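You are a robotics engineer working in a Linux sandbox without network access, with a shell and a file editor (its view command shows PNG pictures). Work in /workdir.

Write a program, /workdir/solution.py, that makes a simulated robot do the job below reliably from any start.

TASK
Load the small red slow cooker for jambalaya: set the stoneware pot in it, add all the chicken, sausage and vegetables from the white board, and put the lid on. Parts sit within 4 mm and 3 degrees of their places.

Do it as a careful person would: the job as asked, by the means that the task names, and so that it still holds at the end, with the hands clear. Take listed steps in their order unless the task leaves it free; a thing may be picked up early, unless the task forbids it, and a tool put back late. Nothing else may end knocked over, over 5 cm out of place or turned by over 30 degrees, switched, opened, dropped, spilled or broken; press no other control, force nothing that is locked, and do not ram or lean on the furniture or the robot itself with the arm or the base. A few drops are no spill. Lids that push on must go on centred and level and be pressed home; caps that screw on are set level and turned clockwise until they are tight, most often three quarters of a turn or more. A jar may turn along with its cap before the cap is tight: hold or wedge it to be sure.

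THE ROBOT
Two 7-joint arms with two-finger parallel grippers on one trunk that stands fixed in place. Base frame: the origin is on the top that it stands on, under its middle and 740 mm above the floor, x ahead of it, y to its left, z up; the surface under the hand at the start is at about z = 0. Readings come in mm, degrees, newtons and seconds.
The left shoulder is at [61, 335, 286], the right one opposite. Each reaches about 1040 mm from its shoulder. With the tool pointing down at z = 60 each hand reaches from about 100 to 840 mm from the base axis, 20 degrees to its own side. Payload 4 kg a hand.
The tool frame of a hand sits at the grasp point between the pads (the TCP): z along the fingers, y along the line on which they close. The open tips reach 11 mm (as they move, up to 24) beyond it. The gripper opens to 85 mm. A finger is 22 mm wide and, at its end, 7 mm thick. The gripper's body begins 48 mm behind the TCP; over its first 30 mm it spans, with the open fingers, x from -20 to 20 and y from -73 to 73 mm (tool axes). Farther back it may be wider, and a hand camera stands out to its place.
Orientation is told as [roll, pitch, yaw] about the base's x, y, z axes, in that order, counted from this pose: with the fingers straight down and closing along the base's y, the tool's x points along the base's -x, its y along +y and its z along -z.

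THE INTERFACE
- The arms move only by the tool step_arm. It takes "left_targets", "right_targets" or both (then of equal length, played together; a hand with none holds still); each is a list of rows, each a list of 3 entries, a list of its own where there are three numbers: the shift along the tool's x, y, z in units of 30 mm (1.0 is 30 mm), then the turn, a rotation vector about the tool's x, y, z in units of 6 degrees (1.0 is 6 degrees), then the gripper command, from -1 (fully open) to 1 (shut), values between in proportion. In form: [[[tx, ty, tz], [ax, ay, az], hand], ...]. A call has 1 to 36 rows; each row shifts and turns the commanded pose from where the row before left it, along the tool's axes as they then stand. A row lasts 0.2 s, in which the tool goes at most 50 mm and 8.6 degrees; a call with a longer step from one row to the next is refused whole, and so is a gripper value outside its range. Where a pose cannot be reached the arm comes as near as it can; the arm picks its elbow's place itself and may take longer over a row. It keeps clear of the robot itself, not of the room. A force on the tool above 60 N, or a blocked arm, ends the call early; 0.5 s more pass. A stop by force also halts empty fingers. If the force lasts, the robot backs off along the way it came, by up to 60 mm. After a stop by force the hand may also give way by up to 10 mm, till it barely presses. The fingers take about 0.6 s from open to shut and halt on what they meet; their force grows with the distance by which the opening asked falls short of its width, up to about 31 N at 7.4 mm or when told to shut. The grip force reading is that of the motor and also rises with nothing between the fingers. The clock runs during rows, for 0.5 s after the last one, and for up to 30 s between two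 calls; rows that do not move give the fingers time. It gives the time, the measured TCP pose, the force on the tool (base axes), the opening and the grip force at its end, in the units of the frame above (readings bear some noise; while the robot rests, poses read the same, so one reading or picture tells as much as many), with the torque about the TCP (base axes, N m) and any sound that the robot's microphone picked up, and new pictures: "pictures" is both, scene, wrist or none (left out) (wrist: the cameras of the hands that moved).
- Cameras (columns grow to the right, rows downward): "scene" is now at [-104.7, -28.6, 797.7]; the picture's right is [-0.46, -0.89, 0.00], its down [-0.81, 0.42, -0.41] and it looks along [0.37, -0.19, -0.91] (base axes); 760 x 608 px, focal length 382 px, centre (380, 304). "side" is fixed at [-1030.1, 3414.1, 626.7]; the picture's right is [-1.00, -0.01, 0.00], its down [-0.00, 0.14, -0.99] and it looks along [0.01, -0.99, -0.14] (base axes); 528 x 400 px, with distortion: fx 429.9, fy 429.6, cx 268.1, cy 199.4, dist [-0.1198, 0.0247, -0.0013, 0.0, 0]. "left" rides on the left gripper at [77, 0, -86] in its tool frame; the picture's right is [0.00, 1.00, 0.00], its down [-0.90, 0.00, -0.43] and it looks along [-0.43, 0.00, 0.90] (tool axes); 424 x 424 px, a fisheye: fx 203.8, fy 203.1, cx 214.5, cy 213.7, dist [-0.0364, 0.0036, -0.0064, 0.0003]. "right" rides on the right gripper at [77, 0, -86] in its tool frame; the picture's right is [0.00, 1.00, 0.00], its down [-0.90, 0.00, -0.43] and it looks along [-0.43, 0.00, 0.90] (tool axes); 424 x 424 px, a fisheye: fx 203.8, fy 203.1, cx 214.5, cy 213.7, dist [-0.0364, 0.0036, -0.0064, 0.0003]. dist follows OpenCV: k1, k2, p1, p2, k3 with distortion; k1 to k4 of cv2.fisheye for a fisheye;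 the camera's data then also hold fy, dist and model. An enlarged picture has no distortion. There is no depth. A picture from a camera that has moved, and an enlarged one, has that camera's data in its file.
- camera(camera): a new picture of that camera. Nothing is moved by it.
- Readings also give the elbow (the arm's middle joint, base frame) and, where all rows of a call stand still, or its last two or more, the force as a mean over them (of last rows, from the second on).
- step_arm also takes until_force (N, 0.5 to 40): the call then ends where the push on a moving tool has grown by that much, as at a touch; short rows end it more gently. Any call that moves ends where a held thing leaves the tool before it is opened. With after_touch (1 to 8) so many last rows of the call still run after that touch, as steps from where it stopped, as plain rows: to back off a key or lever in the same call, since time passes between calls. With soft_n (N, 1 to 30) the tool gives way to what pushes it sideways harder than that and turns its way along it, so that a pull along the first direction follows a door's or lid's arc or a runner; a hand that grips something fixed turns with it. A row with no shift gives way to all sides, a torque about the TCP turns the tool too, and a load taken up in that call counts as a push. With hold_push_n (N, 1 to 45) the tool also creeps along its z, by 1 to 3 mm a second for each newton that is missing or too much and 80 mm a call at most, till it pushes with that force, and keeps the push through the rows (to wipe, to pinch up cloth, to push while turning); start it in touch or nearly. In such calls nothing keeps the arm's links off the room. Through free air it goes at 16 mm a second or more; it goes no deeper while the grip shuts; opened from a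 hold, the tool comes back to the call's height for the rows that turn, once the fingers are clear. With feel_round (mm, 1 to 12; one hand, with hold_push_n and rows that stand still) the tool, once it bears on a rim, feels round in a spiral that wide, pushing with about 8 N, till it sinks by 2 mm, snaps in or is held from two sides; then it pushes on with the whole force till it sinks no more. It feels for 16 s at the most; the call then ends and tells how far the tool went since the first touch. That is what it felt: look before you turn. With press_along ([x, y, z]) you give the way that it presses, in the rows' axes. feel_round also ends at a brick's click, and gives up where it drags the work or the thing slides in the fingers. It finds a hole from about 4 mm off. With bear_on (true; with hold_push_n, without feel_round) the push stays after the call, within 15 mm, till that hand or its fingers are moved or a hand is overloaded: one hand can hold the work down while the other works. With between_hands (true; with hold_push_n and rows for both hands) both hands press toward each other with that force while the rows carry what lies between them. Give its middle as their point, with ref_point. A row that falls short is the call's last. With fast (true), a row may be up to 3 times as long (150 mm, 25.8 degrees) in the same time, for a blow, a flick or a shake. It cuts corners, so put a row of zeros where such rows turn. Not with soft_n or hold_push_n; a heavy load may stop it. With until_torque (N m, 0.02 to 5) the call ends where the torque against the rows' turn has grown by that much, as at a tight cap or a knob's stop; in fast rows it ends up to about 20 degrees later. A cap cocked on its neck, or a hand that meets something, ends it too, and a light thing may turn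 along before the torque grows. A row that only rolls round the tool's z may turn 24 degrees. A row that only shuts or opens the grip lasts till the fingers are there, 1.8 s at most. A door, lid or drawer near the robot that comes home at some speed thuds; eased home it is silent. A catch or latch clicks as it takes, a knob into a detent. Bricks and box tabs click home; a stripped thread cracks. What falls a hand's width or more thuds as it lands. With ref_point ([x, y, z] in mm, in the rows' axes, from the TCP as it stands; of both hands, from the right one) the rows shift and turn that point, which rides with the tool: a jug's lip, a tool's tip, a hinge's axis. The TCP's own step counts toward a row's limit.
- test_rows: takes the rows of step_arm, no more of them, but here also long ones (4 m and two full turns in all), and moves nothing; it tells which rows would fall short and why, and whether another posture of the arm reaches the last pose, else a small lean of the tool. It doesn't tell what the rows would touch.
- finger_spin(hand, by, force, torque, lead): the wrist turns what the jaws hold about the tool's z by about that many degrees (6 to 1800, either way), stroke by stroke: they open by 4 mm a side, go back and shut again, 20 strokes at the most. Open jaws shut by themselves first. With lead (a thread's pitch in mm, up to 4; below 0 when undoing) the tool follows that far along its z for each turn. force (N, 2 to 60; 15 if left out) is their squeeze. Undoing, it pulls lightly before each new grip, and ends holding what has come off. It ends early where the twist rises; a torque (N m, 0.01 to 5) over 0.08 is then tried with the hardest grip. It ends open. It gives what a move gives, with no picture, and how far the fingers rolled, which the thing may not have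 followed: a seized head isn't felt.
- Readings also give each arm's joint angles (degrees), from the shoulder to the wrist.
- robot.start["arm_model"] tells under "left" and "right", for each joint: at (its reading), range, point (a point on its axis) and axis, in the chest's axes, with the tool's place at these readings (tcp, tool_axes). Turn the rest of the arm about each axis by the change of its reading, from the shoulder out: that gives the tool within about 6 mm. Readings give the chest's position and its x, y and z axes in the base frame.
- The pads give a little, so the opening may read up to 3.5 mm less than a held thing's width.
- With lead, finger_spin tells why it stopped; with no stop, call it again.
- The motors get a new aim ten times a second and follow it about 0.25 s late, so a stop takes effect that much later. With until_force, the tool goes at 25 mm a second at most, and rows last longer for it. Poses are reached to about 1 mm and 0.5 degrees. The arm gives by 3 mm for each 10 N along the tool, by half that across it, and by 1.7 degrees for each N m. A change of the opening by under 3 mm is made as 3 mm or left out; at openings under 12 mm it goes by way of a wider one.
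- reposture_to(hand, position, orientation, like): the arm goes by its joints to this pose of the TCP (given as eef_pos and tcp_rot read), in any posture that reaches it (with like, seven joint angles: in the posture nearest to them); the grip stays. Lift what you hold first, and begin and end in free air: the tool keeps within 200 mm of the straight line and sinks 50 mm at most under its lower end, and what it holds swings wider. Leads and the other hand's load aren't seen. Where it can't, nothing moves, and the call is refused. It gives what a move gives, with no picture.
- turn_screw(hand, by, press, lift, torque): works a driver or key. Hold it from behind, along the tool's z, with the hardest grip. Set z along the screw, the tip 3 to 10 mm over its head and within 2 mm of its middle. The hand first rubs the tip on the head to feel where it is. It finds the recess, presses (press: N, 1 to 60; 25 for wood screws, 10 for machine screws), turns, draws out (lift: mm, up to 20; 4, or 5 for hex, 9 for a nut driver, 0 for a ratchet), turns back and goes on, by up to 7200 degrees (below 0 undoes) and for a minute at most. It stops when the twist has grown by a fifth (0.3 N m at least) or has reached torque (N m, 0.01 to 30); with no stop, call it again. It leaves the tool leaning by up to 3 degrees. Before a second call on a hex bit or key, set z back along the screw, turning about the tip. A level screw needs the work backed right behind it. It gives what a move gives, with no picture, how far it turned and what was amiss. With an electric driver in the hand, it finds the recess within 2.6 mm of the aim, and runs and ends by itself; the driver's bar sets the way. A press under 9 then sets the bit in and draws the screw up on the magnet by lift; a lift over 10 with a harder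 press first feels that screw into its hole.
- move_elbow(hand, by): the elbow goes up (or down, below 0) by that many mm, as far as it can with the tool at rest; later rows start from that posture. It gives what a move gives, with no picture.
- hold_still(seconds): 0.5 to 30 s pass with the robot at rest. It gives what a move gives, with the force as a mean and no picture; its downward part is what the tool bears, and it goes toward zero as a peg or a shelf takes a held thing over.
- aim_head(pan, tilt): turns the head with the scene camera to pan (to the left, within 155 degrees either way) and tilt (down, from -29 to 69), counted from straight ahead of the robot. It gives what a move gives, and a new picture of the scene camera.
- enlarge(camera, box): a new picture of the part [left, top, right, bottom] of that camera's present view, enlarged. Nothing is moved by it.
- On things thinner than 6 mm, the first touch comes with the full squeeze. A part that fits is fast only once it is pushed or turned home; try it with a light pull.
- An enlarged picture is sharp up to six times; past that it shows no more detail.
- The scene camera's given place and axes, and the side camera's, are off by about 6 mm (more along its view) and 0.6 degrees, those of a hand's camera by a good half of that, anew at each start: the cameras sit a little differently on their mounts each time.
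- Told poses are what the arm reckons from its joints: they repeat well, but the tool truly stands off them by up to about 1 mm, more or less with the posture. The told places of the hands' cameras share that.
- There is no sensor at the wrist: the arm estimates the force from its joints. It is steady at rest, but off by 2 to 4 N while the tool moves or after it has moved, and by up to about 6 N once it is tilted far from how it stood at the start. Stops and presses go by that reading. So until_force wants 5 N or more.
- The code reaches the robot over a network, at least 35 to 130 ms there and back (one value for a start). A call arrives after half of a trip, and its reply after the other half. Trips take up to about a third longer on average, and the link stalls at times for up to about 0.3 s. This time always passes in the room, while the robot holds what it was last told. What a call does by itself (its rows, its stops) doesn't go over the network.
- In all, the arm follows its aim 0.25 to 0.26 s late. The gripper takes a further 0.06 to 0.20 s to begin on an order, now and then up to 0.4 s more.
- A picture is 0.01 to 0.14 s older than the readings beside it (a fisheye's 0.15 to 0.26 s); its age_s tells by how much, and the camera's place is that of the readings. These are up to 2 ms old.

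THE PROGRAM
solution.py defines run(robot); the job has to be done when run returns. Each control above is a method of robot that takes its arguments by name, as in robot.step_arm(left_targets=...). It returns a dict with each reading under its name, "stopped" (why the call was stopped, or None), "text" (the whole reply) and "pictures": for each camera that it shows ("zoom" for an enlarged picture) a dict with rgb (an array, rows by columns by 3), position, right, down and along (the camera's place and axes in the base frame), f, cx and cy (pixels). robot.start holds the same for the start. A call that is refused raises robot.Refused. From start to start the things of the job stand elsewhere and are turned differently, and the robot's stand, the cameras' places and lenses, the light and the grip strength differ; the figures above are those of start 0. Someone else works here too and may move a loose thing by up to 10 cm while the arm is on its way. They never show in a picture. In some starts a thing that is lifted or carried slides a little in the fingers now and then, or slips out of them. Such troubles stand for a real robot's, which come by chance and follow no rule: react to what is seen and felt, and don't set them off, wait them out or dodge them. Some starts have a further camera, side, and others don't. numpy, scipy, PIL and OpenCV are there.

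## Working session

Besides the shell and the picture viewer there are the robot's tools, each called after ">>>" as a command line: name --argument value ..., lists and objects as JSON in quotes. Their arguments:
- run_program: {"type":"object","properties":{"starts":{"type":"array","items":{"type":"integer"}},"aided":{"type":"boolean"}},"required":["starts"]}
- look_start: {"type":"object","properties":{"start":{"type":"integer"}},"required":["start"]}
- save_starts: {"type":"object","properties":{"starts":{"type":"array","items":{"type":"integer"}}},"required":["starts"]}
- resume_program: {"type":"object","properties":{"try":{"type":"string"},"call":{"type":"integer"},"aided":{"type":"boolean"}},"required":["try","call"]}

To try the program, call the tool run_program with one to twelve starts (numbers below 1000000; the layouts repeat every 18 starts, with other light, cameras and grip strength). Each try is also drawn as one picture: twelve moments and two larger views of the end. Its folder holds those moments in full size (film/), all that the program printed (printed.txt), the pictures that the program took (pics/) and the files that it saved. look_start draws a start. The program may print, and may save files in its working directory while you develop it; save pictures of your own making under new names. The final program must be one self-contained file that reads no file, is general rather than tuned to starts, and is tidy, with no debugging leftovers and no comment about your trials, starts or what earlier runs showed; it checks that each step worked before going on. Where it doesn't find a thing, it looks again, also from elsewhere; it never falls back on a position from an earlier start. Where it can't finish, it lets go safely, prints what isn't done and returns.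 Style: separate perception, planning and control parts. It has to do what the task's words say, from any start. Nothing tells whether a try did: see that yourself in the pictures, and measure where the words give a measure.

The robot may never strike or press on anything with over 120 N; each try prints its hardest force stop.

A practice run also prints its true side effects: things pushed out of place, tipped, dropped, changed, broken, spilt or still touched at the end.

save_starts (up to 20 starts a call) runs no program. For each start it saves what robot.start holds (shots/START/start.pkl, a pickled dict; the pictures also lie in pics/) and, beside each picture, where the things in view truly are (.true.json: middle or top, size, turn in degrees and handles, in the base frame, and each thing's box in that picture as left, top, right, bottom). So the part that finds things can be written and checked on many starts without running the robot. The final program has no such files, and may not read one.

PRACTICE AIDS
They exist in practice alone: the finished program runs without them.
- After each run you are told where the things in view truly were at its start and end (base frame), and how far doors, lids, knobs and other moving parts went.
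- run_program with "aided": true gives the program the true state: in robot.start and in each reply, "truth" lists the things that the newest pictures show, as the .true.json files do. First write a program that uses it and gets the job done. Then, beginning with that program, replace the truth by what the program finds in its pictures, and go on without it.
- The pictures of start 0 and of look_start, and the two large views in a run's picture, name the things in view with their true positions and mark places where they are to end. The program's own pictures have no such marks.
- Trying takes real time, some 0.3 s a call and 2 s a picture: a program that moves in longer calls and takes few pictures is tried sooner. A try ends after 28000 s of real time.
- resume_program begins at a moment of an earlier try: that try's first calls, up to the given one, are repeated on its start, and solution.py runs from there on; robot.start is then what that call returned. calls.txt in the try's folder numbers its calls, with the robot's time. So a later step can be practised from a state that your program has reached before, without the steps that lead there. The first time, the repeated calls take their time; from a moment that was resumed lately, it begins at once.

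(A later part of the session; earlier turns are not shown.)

View /workdir/v/a.png

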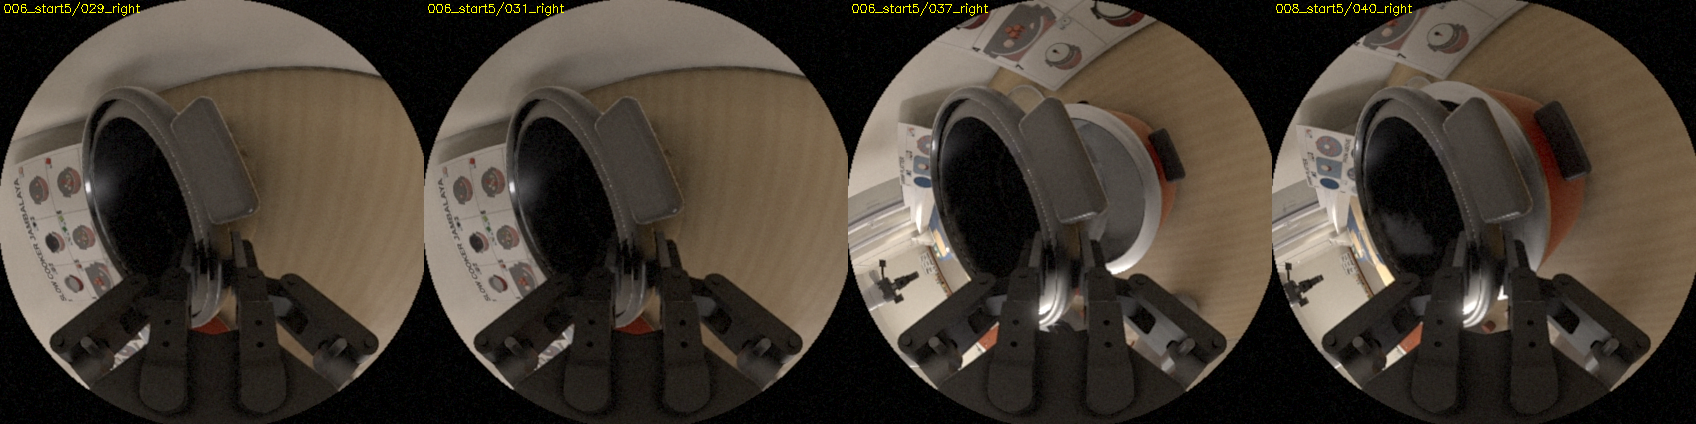

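```bash
cd /workdir && ls && cat mk.sh && cat src/0_head.py src/1_perception.py
```

```text
col.py
core.py
dbg.py
exp.py
kin.py
lay.py
mk.sh
mont.py
off.py
pics
runs
shots
solution.py
src
start0
summ.py
t1.py
t2.py
tools.py
v
xlib.py
#!/bin/sh
# mk.sh [extra files]: builds solution.py from the sources
cd /workdir && cat src/0_head.py src/1_perception.py src/2_plan.py src/3_control.py src/4_task.py "$@" > solution.py && python -c "import solution"
"""Loads the small slow cooker: pot in, food in (in the recipe's order), lid on.

Lengths are millimetres and angles degrees, in the robot's base frame.
The file has four parts: perception, planning, control, and the job itself.
"""
import itertools
from dataclasses import dataclass, field

import cv2
import numpy as np
from scipy import ndimage, optimize
from scipy.spatial.transform import Rotation

# Shapes of the things.
COOKER_R, COOKER_WELL_R, COOKER_TOP = 112.0, 96.0, 118.0
COOKER_HANDLE_R, COOKER_HANDLE_Z = 134.0, 80.0
POT_R, POT_RECESS_R, POT_INNER_R, POT_BODY_R = 108.0, 99.0, 84.5, 90.5
POT_TOP, POT_LEDGE, POT_FLANGE, POT_FLOOR = 96.0, 88.0, 82.0, 6.0
POT_LUG_R, POT_TAPER = 127.0, 0.095
POT_SEAT = COOKER_TOP - POT_FLANGE
LID_R, LID_RIM, LID_TOP, KNOB_R = 96.0, 5.0, 51.0, 14.0
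LEAFLET_WIDTH, LEAFLET_TOP, LEAFLET_DEPTH = 420.0, 265.0, 140.0

# The robot.
SIDES = ("left", "right")
TOOL_DOWN = np.diag([-1.0, 1.0, -1.0])
CAMERA_AT = np.array([77.0, 0.0, -86.0])
FULL_OPENING = 85.0
SAFE_HEIGHT = 195.0
UP = np.array([0.0, 0.0, 1.0])


class Failure(Exception):
    """A step could not be done."""


def unit(vector):
    vector = np.asarray(vector, float)
    return vector / np.linalg.norm(vector, axis=-1, keepdims=True)


def heading(angle):
    """Level unit vector(s) at an angle from the x axis."""
    a = np.radians(angle)
    return np.stack([np.cos(a), np.sin(a), np.zeros_like(a)], -1)


def bearing(vector):
    return np.degrees(np.arctan2(vector[1], vector[0]))


def wrap(angle, period=360.0):
    return (angle + period / 2) % period - period / 2


def turn(axis, angle):
    return Rotation.from_rotvec(unit(axis) * angle, degrees=True).as_matrix()


def at_height(place, z):
    return np.array([place[0], place[1], z], float)


def level_distance(a, b):
    return float(np.hypot(a[0] - b[0], a[1] - b[1]))


@dataclass
class Pose:
    p: np.ndarray
    R: np.ndarray

    def shifted(self, by):
        return Pose(self.p + by, self.R)

    def turned(self, about, rotation):
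        return Pose(about + rotation @ (self.p - about), rotation @ self.R)

    def gap(self, other):
        """Distance and angle to another pose."""
        angle = Rotation.from_matrix(other.R @ self.R.T).magnitude()
        return np.linalg.norm(other.p - self.p), np.degrees(angle)

    def toward(self, other, share):
        spin = Rotation.from_matrix(other.R @ self.R.T).as_rotvec()
        return Pose(self.p + share * (other.p - self.p),
                    Rotation.from_rotvec(share * spin).as_matrix() @ self.R)




# ---------------------------------------------------------------------------
# Perception
# ---------------------------------------------------------------------------

# Colours are told as (light, pink, cool): log ratios, counted from the table's wood.
COLOUR_AXES = np.array([[1 / 3, 1 / 3, 1 / 3], [0.86, -1.37, 0.51], [-0.51, -0.35, 0.86]], np.float32)
LIGHT, PINK, COOL = range(3)
NEUTRAL = 0.33  # how cool grey, white and black things are


class Camera:
    """What is learnt about a hand camera: how it sits on its mount, and its colour cast."""

    def __init__(self):
        self.mount, self.wood = np.zeros(6), None

    def balance(self, colours):
        """The colour of the wood among these pixels: the peak that has a neutral peak beside it."""
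        colours = colours[colours[:, LIGHT] > 3]
        if self.wood is None:
            edges = np.arange(-1, 1, 0.01)
            counts = ndimage.gaussian_filter(np.histogram2d(*colours[:, 1:].T, bins=(edges, edges))[0], (2, 4))
            paired = counts * np.roll(counts, -round(NEUTRAL / 0.01), 1)
            self.wood = np.r_[4.2, edges[list(np.unravel_index(paired.argmax(), paired.shape))]]
        wood = self.wood
        for _ in range(3):
            near = np.linalg.norm(colours[:, 1:] - wood[1:], axis=1) < 0.1
            if near.mean() > 0.05:
                wood = np.median(colours[near], 0)
        return wood


class View:
    """A picture of a hand camera, and where it was taken from."""

    # Beyond this angle the lens shows nothing; from this slope on, the gripper may be in the way.
    FIELD, GRIPPER_SLOPE = 1.03, 0.12

    def __init__(self, picture, camera):
        self.camera = camera
        self.told = Pose(np.array(picture["position"], float), Rotation.from_matrix(
            np.stack([picture["right"], picture["down"], picture["along"]], 1)).as_matrix())
        self.focal = np.array([picture["f"], picture["fy"]])
        self.middle, self.dist = np.array([picture["cx"], picture["cy"]]), np.array(picture["dist"])
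        rgb = cv2.GaussianBlur(np.asarray(picture["rgb"], np.float32), (0, 0), 0.7)
        colours = np.log(rgb + 3) @ COLOUR_AXES.T
        self.colours = (colours - camera.balance(colours[::3, ::3].reshape(-1, 3))).astype(np.float32)

    def pose(self, mount=None):
        mount = self.camera.mount if mount is None else mount
        twist = Rotation.from_rotvec(mount[3:], degrees=True).as_matrix()
        return Pose(self.told.p + self.told.R @ mount[:3], self.told.R @ twist)

    @property
    def eye(self):
        return self.pose().p

    def sights(self, points):
        """Directions to the points, in the camera's axes."""
        pose = self.pose()
        return unit((points - pose.p) @ pose.R)

    def sample(self, points, whole=False):
        """Colours seen toward an array (rows, columns, 3) of points; NaN where there is no clear view."""
        sight = self.sights(points)
        angle = np.arccos(np.clip(sight[..., 2:], -1, 1))
        bent = angle * (1 + sum(k * angle ** (2 * i + 2) for i, k in enumerate(self.dist)))
        pixels = (self.middle + self.focal * bent * sight[..., :2] / np.maximum(np.sin(angle), 1e-9)).astype(np.float32)
        colours = cv2.remap(self.colours, pixels[..., 0], pixels[..., 1], cv2.INTER_LINEAR)
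        colours[(angle[..., 0] > self.FIELD) | (not whole) & (sight[..., 1] > self.GRIPPER_SLOPE)] = np.nan
        return colours

    def on_level(self, sights, z, mount=None):
        """Where the sights meet a level plane."""
        pose = self.pose(mount)
        rays = sights @ pose.R.T
        return pose.p + rays * ((z - pose.p[2]) / rays[..., 2:])


class Grid:
    """Square cells on a level plane; rows run along x and columns along y."""

    def __init__(self, low, high, step):
        self.step = step
        self.xs, self.ys = (np.arange(a, b + step / 2, step) for a, b in zip(low, high))
        self.shape = len(self.xs), len(self.ys)

    @classmethod
    def around(cls, centre, reach, step):
        return cls(np.array(centre[:2]) - reach, np.array(centre[:2]) + reach, step)

    def points(self, z):
        return np.stack([*np.meshgrid(self.xs, self.ys, indexing="ij"), np.full(self.shape, float(z))], -1)

    def place(self, row, column, z):
        return np.array([self.xs[0] + row * self.step, self.ys[0] + column * self.step, z])

    def ring(self, inner, outer):
        """Kernel of the cells between two radii."""
        n = int(outer / self.step)
        r = np.hypot(*np.mgrid[-n:n + 1, -n:n + 1]) * self.step
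        return ((r >= inner) & (r <= outer)).astype(np.float32)


TABLE = Grid((-100, -1250), (950, 900), 5.0)


def is_wood(colours):
    return (np.abs(colours[..., PINK]) < 0.1) & (np.abs(colours[..., COOL]) < 0.14) & (colours[..., LIGHT] > -0.9)


def is_white(colours):
    return (np.abs(colours[..., PINK]) < 0.12) & (np.abs(colours[..., COOL] - NEUTRAL) < 0.17) & (colours[..., LIGHT] > -0.8)


def is_black(colours):
    return (colours[..., LIGHT] < -1.3) | (colours[..., LIGHT] < -0.45) & (np.abs(colours[..., COOL] - NEUTRAL) < 0.2)


def is_glass(colours):
    return (np.abs(colours[..., PINK]) < 0.1) & (np.abs(colours[..., COOL] - 0.16) < 0.12) & (colours[..., LIGHT] > -0.9)


def is_blue(colours):
    return (colours[..., COOL] > 0.52) & (colours[..., PINK] < -0.06) & (colours[..., LIGHT] > -1)


def warmth(colours):
    """Zero on all neutral things, light or dark, so that blurred edges of wood keep their place."""
    return np.exp(colours[..., LIGHT]) * (NEUTRAL - colours[..., COOL])


def brightness(colours):
    return np.exp(colours[..., LIGHT])


def backdrop(colours):
    """Higher on wood and on white things than on black ones, even where those shine."""
    return warmth(colours) / NEUTRAL + 0.6 * brightness(colours)


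def mean_over(values, seen, kernel):
    """Mean of the values over the seen cells under a kernel, and the share of it that is seen."""
    def total(a):
        return cv2.filter2D(a.astype(np.float32), -1, kernel / kernel.sum(), borderType=cv2.BORDER_CONSTANT)
    share = total(seen)
    return total(np.where(seen, values, 0)) / np.maximum(share, 1e-3), share


def peaks(score, least, apart):
    """Rows and columns of the local maxima, best first."""
    rows, columns = np.nonzero((score > least) & (score == ndimage.maximum_filter(score, apart)))
    order = np.argsort(-score[rows, columns])
    return list(zip(rows[order], columns[order]))


@dataclass
class Circle:
    """A level circle as traced in one view."""
    view: View
    centre: np.ndarray
    radius: float
    sights: np.ndarray
    share: float


def fit_circle(points, centre, radius, stiffness):
    """Robust circle through level points; its radius is drawn toward the given one."""
    guess = np.r_[centre[:2], radius]
    for scale in (6, 4, 3, 2, 1.5, 1.5, 1.5):
        offsets = points[:, :2] - guess[:2]
        misfit = np.linalg.norm(offsets, axis=1) - guess[2]
        weights = 1 / (1 + (misfit / scale) ** 2) ** 2
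        J = np.c_[unit(offsets), np.ones(len(points))]
        guess = guess + np.linalg.solve(J.T @ (J * weights[:, None]) + np.diag([0.01, 0.01, stiffness]),
                                        J.T @ (weights * misfit) + [0, 0, stiffness * (radius - guess[2])])
    return at_height(guess, centre[2]), guess[2], np.abs(misfit)


def trace_circle(view, centre, radius, signal=warmth, reach=16.0):
    """Follows the edge of a round thing, outside which the signal is higher."""
    spokes, size = heading(np.arange(0, 360, 2.0)), radius
    pixel = np.linalg.norm(centre - view.eye) / view.focal[0]
    for span in (reach, max(5.0, 3 * pixel), max(4.0, 2.5 * pixel)):
        radii = size + np.arange(-span - 6, span + 6.1, 0.25)
        profiles = signal(view.sample(centre + spokes[:, None] * radii[:, None]))
        rises = ndimage.gaussian_filter(profiles, (0.5, 2.5 * pixel), order=(0, 1), mode=("wrap", "nearest"))[:, 24:-24]
        seen = np.isfinite(rises).all(1)
        if seen.sum() < 30:
            return None
        rises = rises[seen]
        strong = rises.max(1) > 0.35 * np.percentile(rises.max(1), 70)
        points = (centre + spokes[seen] * radii[24:-24][rises.argmax(1), None])[strong]
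        if len(points) < 20:
            return None
        centre, size, misfit = fit_circle(points, centre, radius, stiffness=3.0)
    good = misfit < max(1.0, 0.7 * pixel)
    return Circle(view, centre, size, view.sights(points[good]), good.mean() * len(points) / len(spokes))


def find_circle(view, radius, z, test, signal=warmth, near=None, within=140.0):
    """The best level circle of a size whose inside passes a colour test, or None."""
    grid = TABLE if near is None else Grid.around(near, within + radius + 30, 4.0)
    colours = view.sample(grid.points(z))
    seen, passes = np.isfinite(colours[..., 0]), test(colours)
    inside, share = mean_over(passes, seen, grid.ring(0.6 * radius, radius - 2))
    outside, _ = mean_over(is_wood(colours), seen, grid.ring(radius + 3, radius + 16))
    score = inside * (inside + outside) * np.clip(share / 0.6, 0, 1)
    circles = [trace_circle(view, grid.place(*peak, z), radius, signal) for peak in peaks(score, 0.6, 15)[:4]]
    circles = [c for c in circles if c and c.share > 0.25 and abs(c.radius - radius) < 0.045 * radius]
    return max(circles, key=lambda c: c.share, default=None)


def find_walls(views):
    """How far the table is seen to reach, ahead and to the right."""
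    wood = np.any([ndimage.binary_opening(is_wood(v.sample(TABLE.points(0), whole=True)), iterations=2)
                   for v in views], 0)
    labels, count = ndimage.label(wood)
    wood &= (np.bincount(labels.ravel()) > 250)[labels]
    wood[TABLE.xs < 60] = False
    return TABLE.xs[wood.sum(1) >= 8].max(), TABLE.ys[wood.sum(0) >= 8].min()


def calibrate(camera, circles, radius):
    """Finds how the camera sits on its mount from its views of one circle; gives the middle and the misfit."""
    z = circles[0].centre[2]

    def misfits(x):
        return [np.linalg.norm(c.view.on_level(c.sights, z, x[:6])[:, :2] - x[6:], axis=1) - radius for c in circles]

    def residuals(x):
        return np.concatenate([m * np.sqrt(2 / len(m)) / 0.6 for m in misfits(x)] + [x[:3] / 3.0, x[3:6] / 0.35])

    x = optimize.least_squares(residuals, np.r_[camera.mount, circles[0].centre[:2]]).x
    camera.mount = x[:6]
    return at_height(x[6:], 0), max(np.sqrt(np.mean(m ** 2)) for m in misfits(x))


def rough_yaw(views, centre, radius, z, width, rim):
    """Direction of a pair of black tabs, which look black from wherever the rim (radius, z) leaves them in sight."""
    angles = np.arange(0, 360, 2.0)
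    points = at_height(centre, z) + radius * heading(angles)
    black, seen = np.zeros(len(angles)), np.zeros(len(angles))
    for view in views:
        colours = view.sample(points[None])[0]
        passing = points + (view.eye - points) * (rim[1] - z) / (view.eye[2] - z)
        clear = np.isfinite(colours[:, 0]) & (np.linalg.norm((passing - centre)[:, :2], axis=1) > rim[0] + 3)
        weight = clear / np.sum((view.eye - points) ** 2, 1) ** 2
        black += weight * ((colours[:, LIGHT] < -1) | (colours[:, LIGHT] < 0.1) & (colours[:, COOL] > 0.17))
        seen += weight
    share = np.where(seen > 0, black / np.maximum(seen, 1e-30), 0.4)
    steps = round(np.degrees(width / radius) / 2)
    score = ndimage.uniform_filter1d(share, steps, mode="wrap")
    score -= 0.3 * (np.roll(score, steps) + np.roll(score, -steps))
    return angles[(score + np.roll(score, len(angles) // 2)).argmax()]


def trace_tab(view, centre, yaw, radii, z, width):
    """Direction of a black tab from the middle of its vessel, by its two sides; None if they don't show."""
    out, across = heading(yaw), heading(yaw + 90)
    offsets = np.arange(-width / 2 - 24, width / 2 + 24, 0.25)
    points = at_height(centre, z) + np.linspace(*radii, 12)[:, None, None] * out + offsets[:, None] * across
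    rises = ndimage.gaussian_filter1d(backdrop(view.sample(points)).mean(0), 5, order=1, mode="nearest")
    if not np.isfinite(rises).all():
        return None
    first, second = np.meshgrid(np.arange(len(offsets)), np.arange(len(offsets)), indexing="ij")
    fits = np.abs(offsets[second] - offsets[first] - width) < 5
    strength = np.where(fits, np.sqrt(np.maximum(-rises[first], 0) * np.maximum(rises[second], 0)), 0)
    if strength.max() < 0.006:
        return None
    sides = offsets[list(np.unravel_index(strength.argmax(), strength.shape))]
    return yaw + np.degrees(np.arctan2(sides.mean(), np.mean(radii)))


def find_leaflets(views, back_wall):
    """Front edges (right end, left end) of the leaflets that stand before the back wall."""
    maps = np.array([view.sample(TABLE.points(0)) for view in views])
    seen = np.isfinite(maps[..., 0]).sum(0)
    wood = is_wood(maps).any(0)
    evidence = is_white(maps).sum(0) / np.maximum(seen, 1) * ~wood
    x, y = np.mgrid[-20:21, -56:57] * TABLE.step
    scores, yaws = [], np.arange(-20, 21, 2.0)
    for yaw in yaws:
        behind, aside = (x * d[0] + y * d[1] for d in (heading(yaw), heading(yaw + 90)))
        face, front = (0 < behind) & (behind < 20), (-20 < behind) & (behind < 0)
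        span, beyond = np.abs(aside) < LEAFLET_WIDTH / 2, np.abs(np.abs(aside) - LEAFLET_WIDTH / 2 - 15) < 15
        scores.append(mean_over(evidence, seen > 0, face * span * 1.0)[0] * mean_over(wood, seen > 0, front * span * 1.0)[0]
                      - 0.1 * mean_over(evidence, seen > 0, face * beyond * 1.0)[0])
    scores = np.array(scores) * (np.abs(TABLE.xs - back_wall + 200) < 110)[:, None]
    edges = []
    for row, column in peaks(scores.max(0), 0.3, 81):
        half = LEAFLET_WIDTH / 2 * heading(yaws[scores[:, row, column].argmax()] + 90)
        edges.append((TABLE.place(row, column, 0) - half, TABLE.place(row, column, 0) + half))
    return edges


def find_lid(view, z, near=None):
    """The glass lid's rim, if it lies at this height with its black knob in the middle; or None."""
    rim = find_circle(view, LID_R, z + LID_RIM, is_glass, near=near)
    if rim is None:
        return None
    knob = view.sample(Grid.around(rim.centre, 5, 2.5).points(z + LID_TOP - 5))
    return rim if is_black(knob).mean() > 0.6 else None


@dataclass
class Piece:
    """A piece of food as seen in one view, with its outline as offsets from its middle."""
    kind: str
    centre: np.ndarray
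    outline: np.ndarray
    view: View


# Pink and cool of each kind of food.
FOOD_TINTS = {"chicken": (0.22, 0.10), "sausage": (0.37, -0.06), "onion": (-0.03, 0.20),
              "pepper": (-0.82, 0.03), "celery": (-0.55, -0.27), "tomato": (0.70, -0.35)}


def food_masks(colours, step):
    """Cells of red, of green and of pale food. Pale food lies between the wood and the board around it."""
    light, pink, cool = np.moveaxis(colours, -1, 0)
    seen, plain = np.isfinite(light), np.abs(pink + 0.015) < 0.075
    window = np.ones((2 * int(45 / step) + 1,) * 2, np.float32)
    level, share = mean_over(cool, seen & plain & (np.abs(cool) < 0.12), window)
    wood = np.where(share > 0.04, level, 0)
    level, share = mean_over(cool - wood, seen & plain & (np.abs(cool - wood - NEUTRAL) < 0.09) & (light > -0.5), window)
    board = np.where(share > 0.15, level, NEUTRAL + 0.03)
    pale = plain & (cool - wood > 0.105) & (cool - wood < board - 0.05) & (light > -0.6)
    return (pink > 0.115) & (light > -1.7), (pink < -0.25) & (cool < 0.3) & (light > -1.7), pale


def find_pieces(view, grid, z):
    """The pieces of food whose middles lie about at this height; what lies on the blue tray is not meant."""
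    colours = view.sample(grid.points(z))
    smooth = cv2.GaussianBlur(colours, (0, 0), 1.2 / grid.step)
    blue = mean_over(is_blue(smooth), np.isfinite(smooth[..., 0]), grid.ring(24, 34))[0]
    cut_off = ndimage.binary_dilation(np.isnan(smooth[..., 0]), border_value=True, iterations=2)
    pieces = []
    for number, mask in enumerate(food_masks(smooth, grid.step)):
        mask = cv2.morphologyEx(mask.astype(np.uint8), cv2.MORPH_OPEN, grid.ring(0, 5.5).astype(np.uint8))
        depth = cv2.distanceTransform(mask, cv2.DIST_L2, 5) * grid.step
        labels = ndimage.label(mask)[0]
        for label, box in enumerate(ndimage.find_objects(labels), 1):
            cells = np.argwhere(labels[box] == label) + [box[0].start, box[1].start]
            area = len(cells) * grid.step ** 2
            if not 260 < area < (1300 if number == 2 else 3200) or cut_off[tuple(cells.T)].any():
                continue
            for part in split_blob(cells, depth[tuple(cells.T)], grid.step):
                middle = part.mean(0)
                offsets = (part - middle) * grid.step
                if np.linalg.norm(offsets, axis=1).max() > 32 or blue[tuple(middle.round().astype(int))] > 0.55:
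                    continue
                tint = np.median(smooth[tuple(part[np.linalg.norm(offsets, axis=1) < 10].T)], 0)[1:]
                kind = min(FOOD_TINTS, key=lambda k: np.linalg.norm(tint - FOOD_TINTS[k]))
                outline = cv2.convexHull(offsets.astype(np.float32))[:, 0]
                pieces.append(Piece(kind, grid.place(*middle, z), outline, view))
    return pieces


def split_blob(cells, depths, step):
    """Shares a blob's cells among the pieces that touch in it."""
    seeds, free = [], depths > 7
    while free.any():
        seeds.append(cells[free][depths[free].argmax()])
        free &= np.linalg.norm(cells - seeds[-1], axis=1) * step > 23
    if not seeds:
        return []
    nearest = np.linalg.norm(cells[:, None] - np.array(seeds), axis=2).argmin(1)
    return [cells[nearest == i] for i in range(len(seeds))]
```

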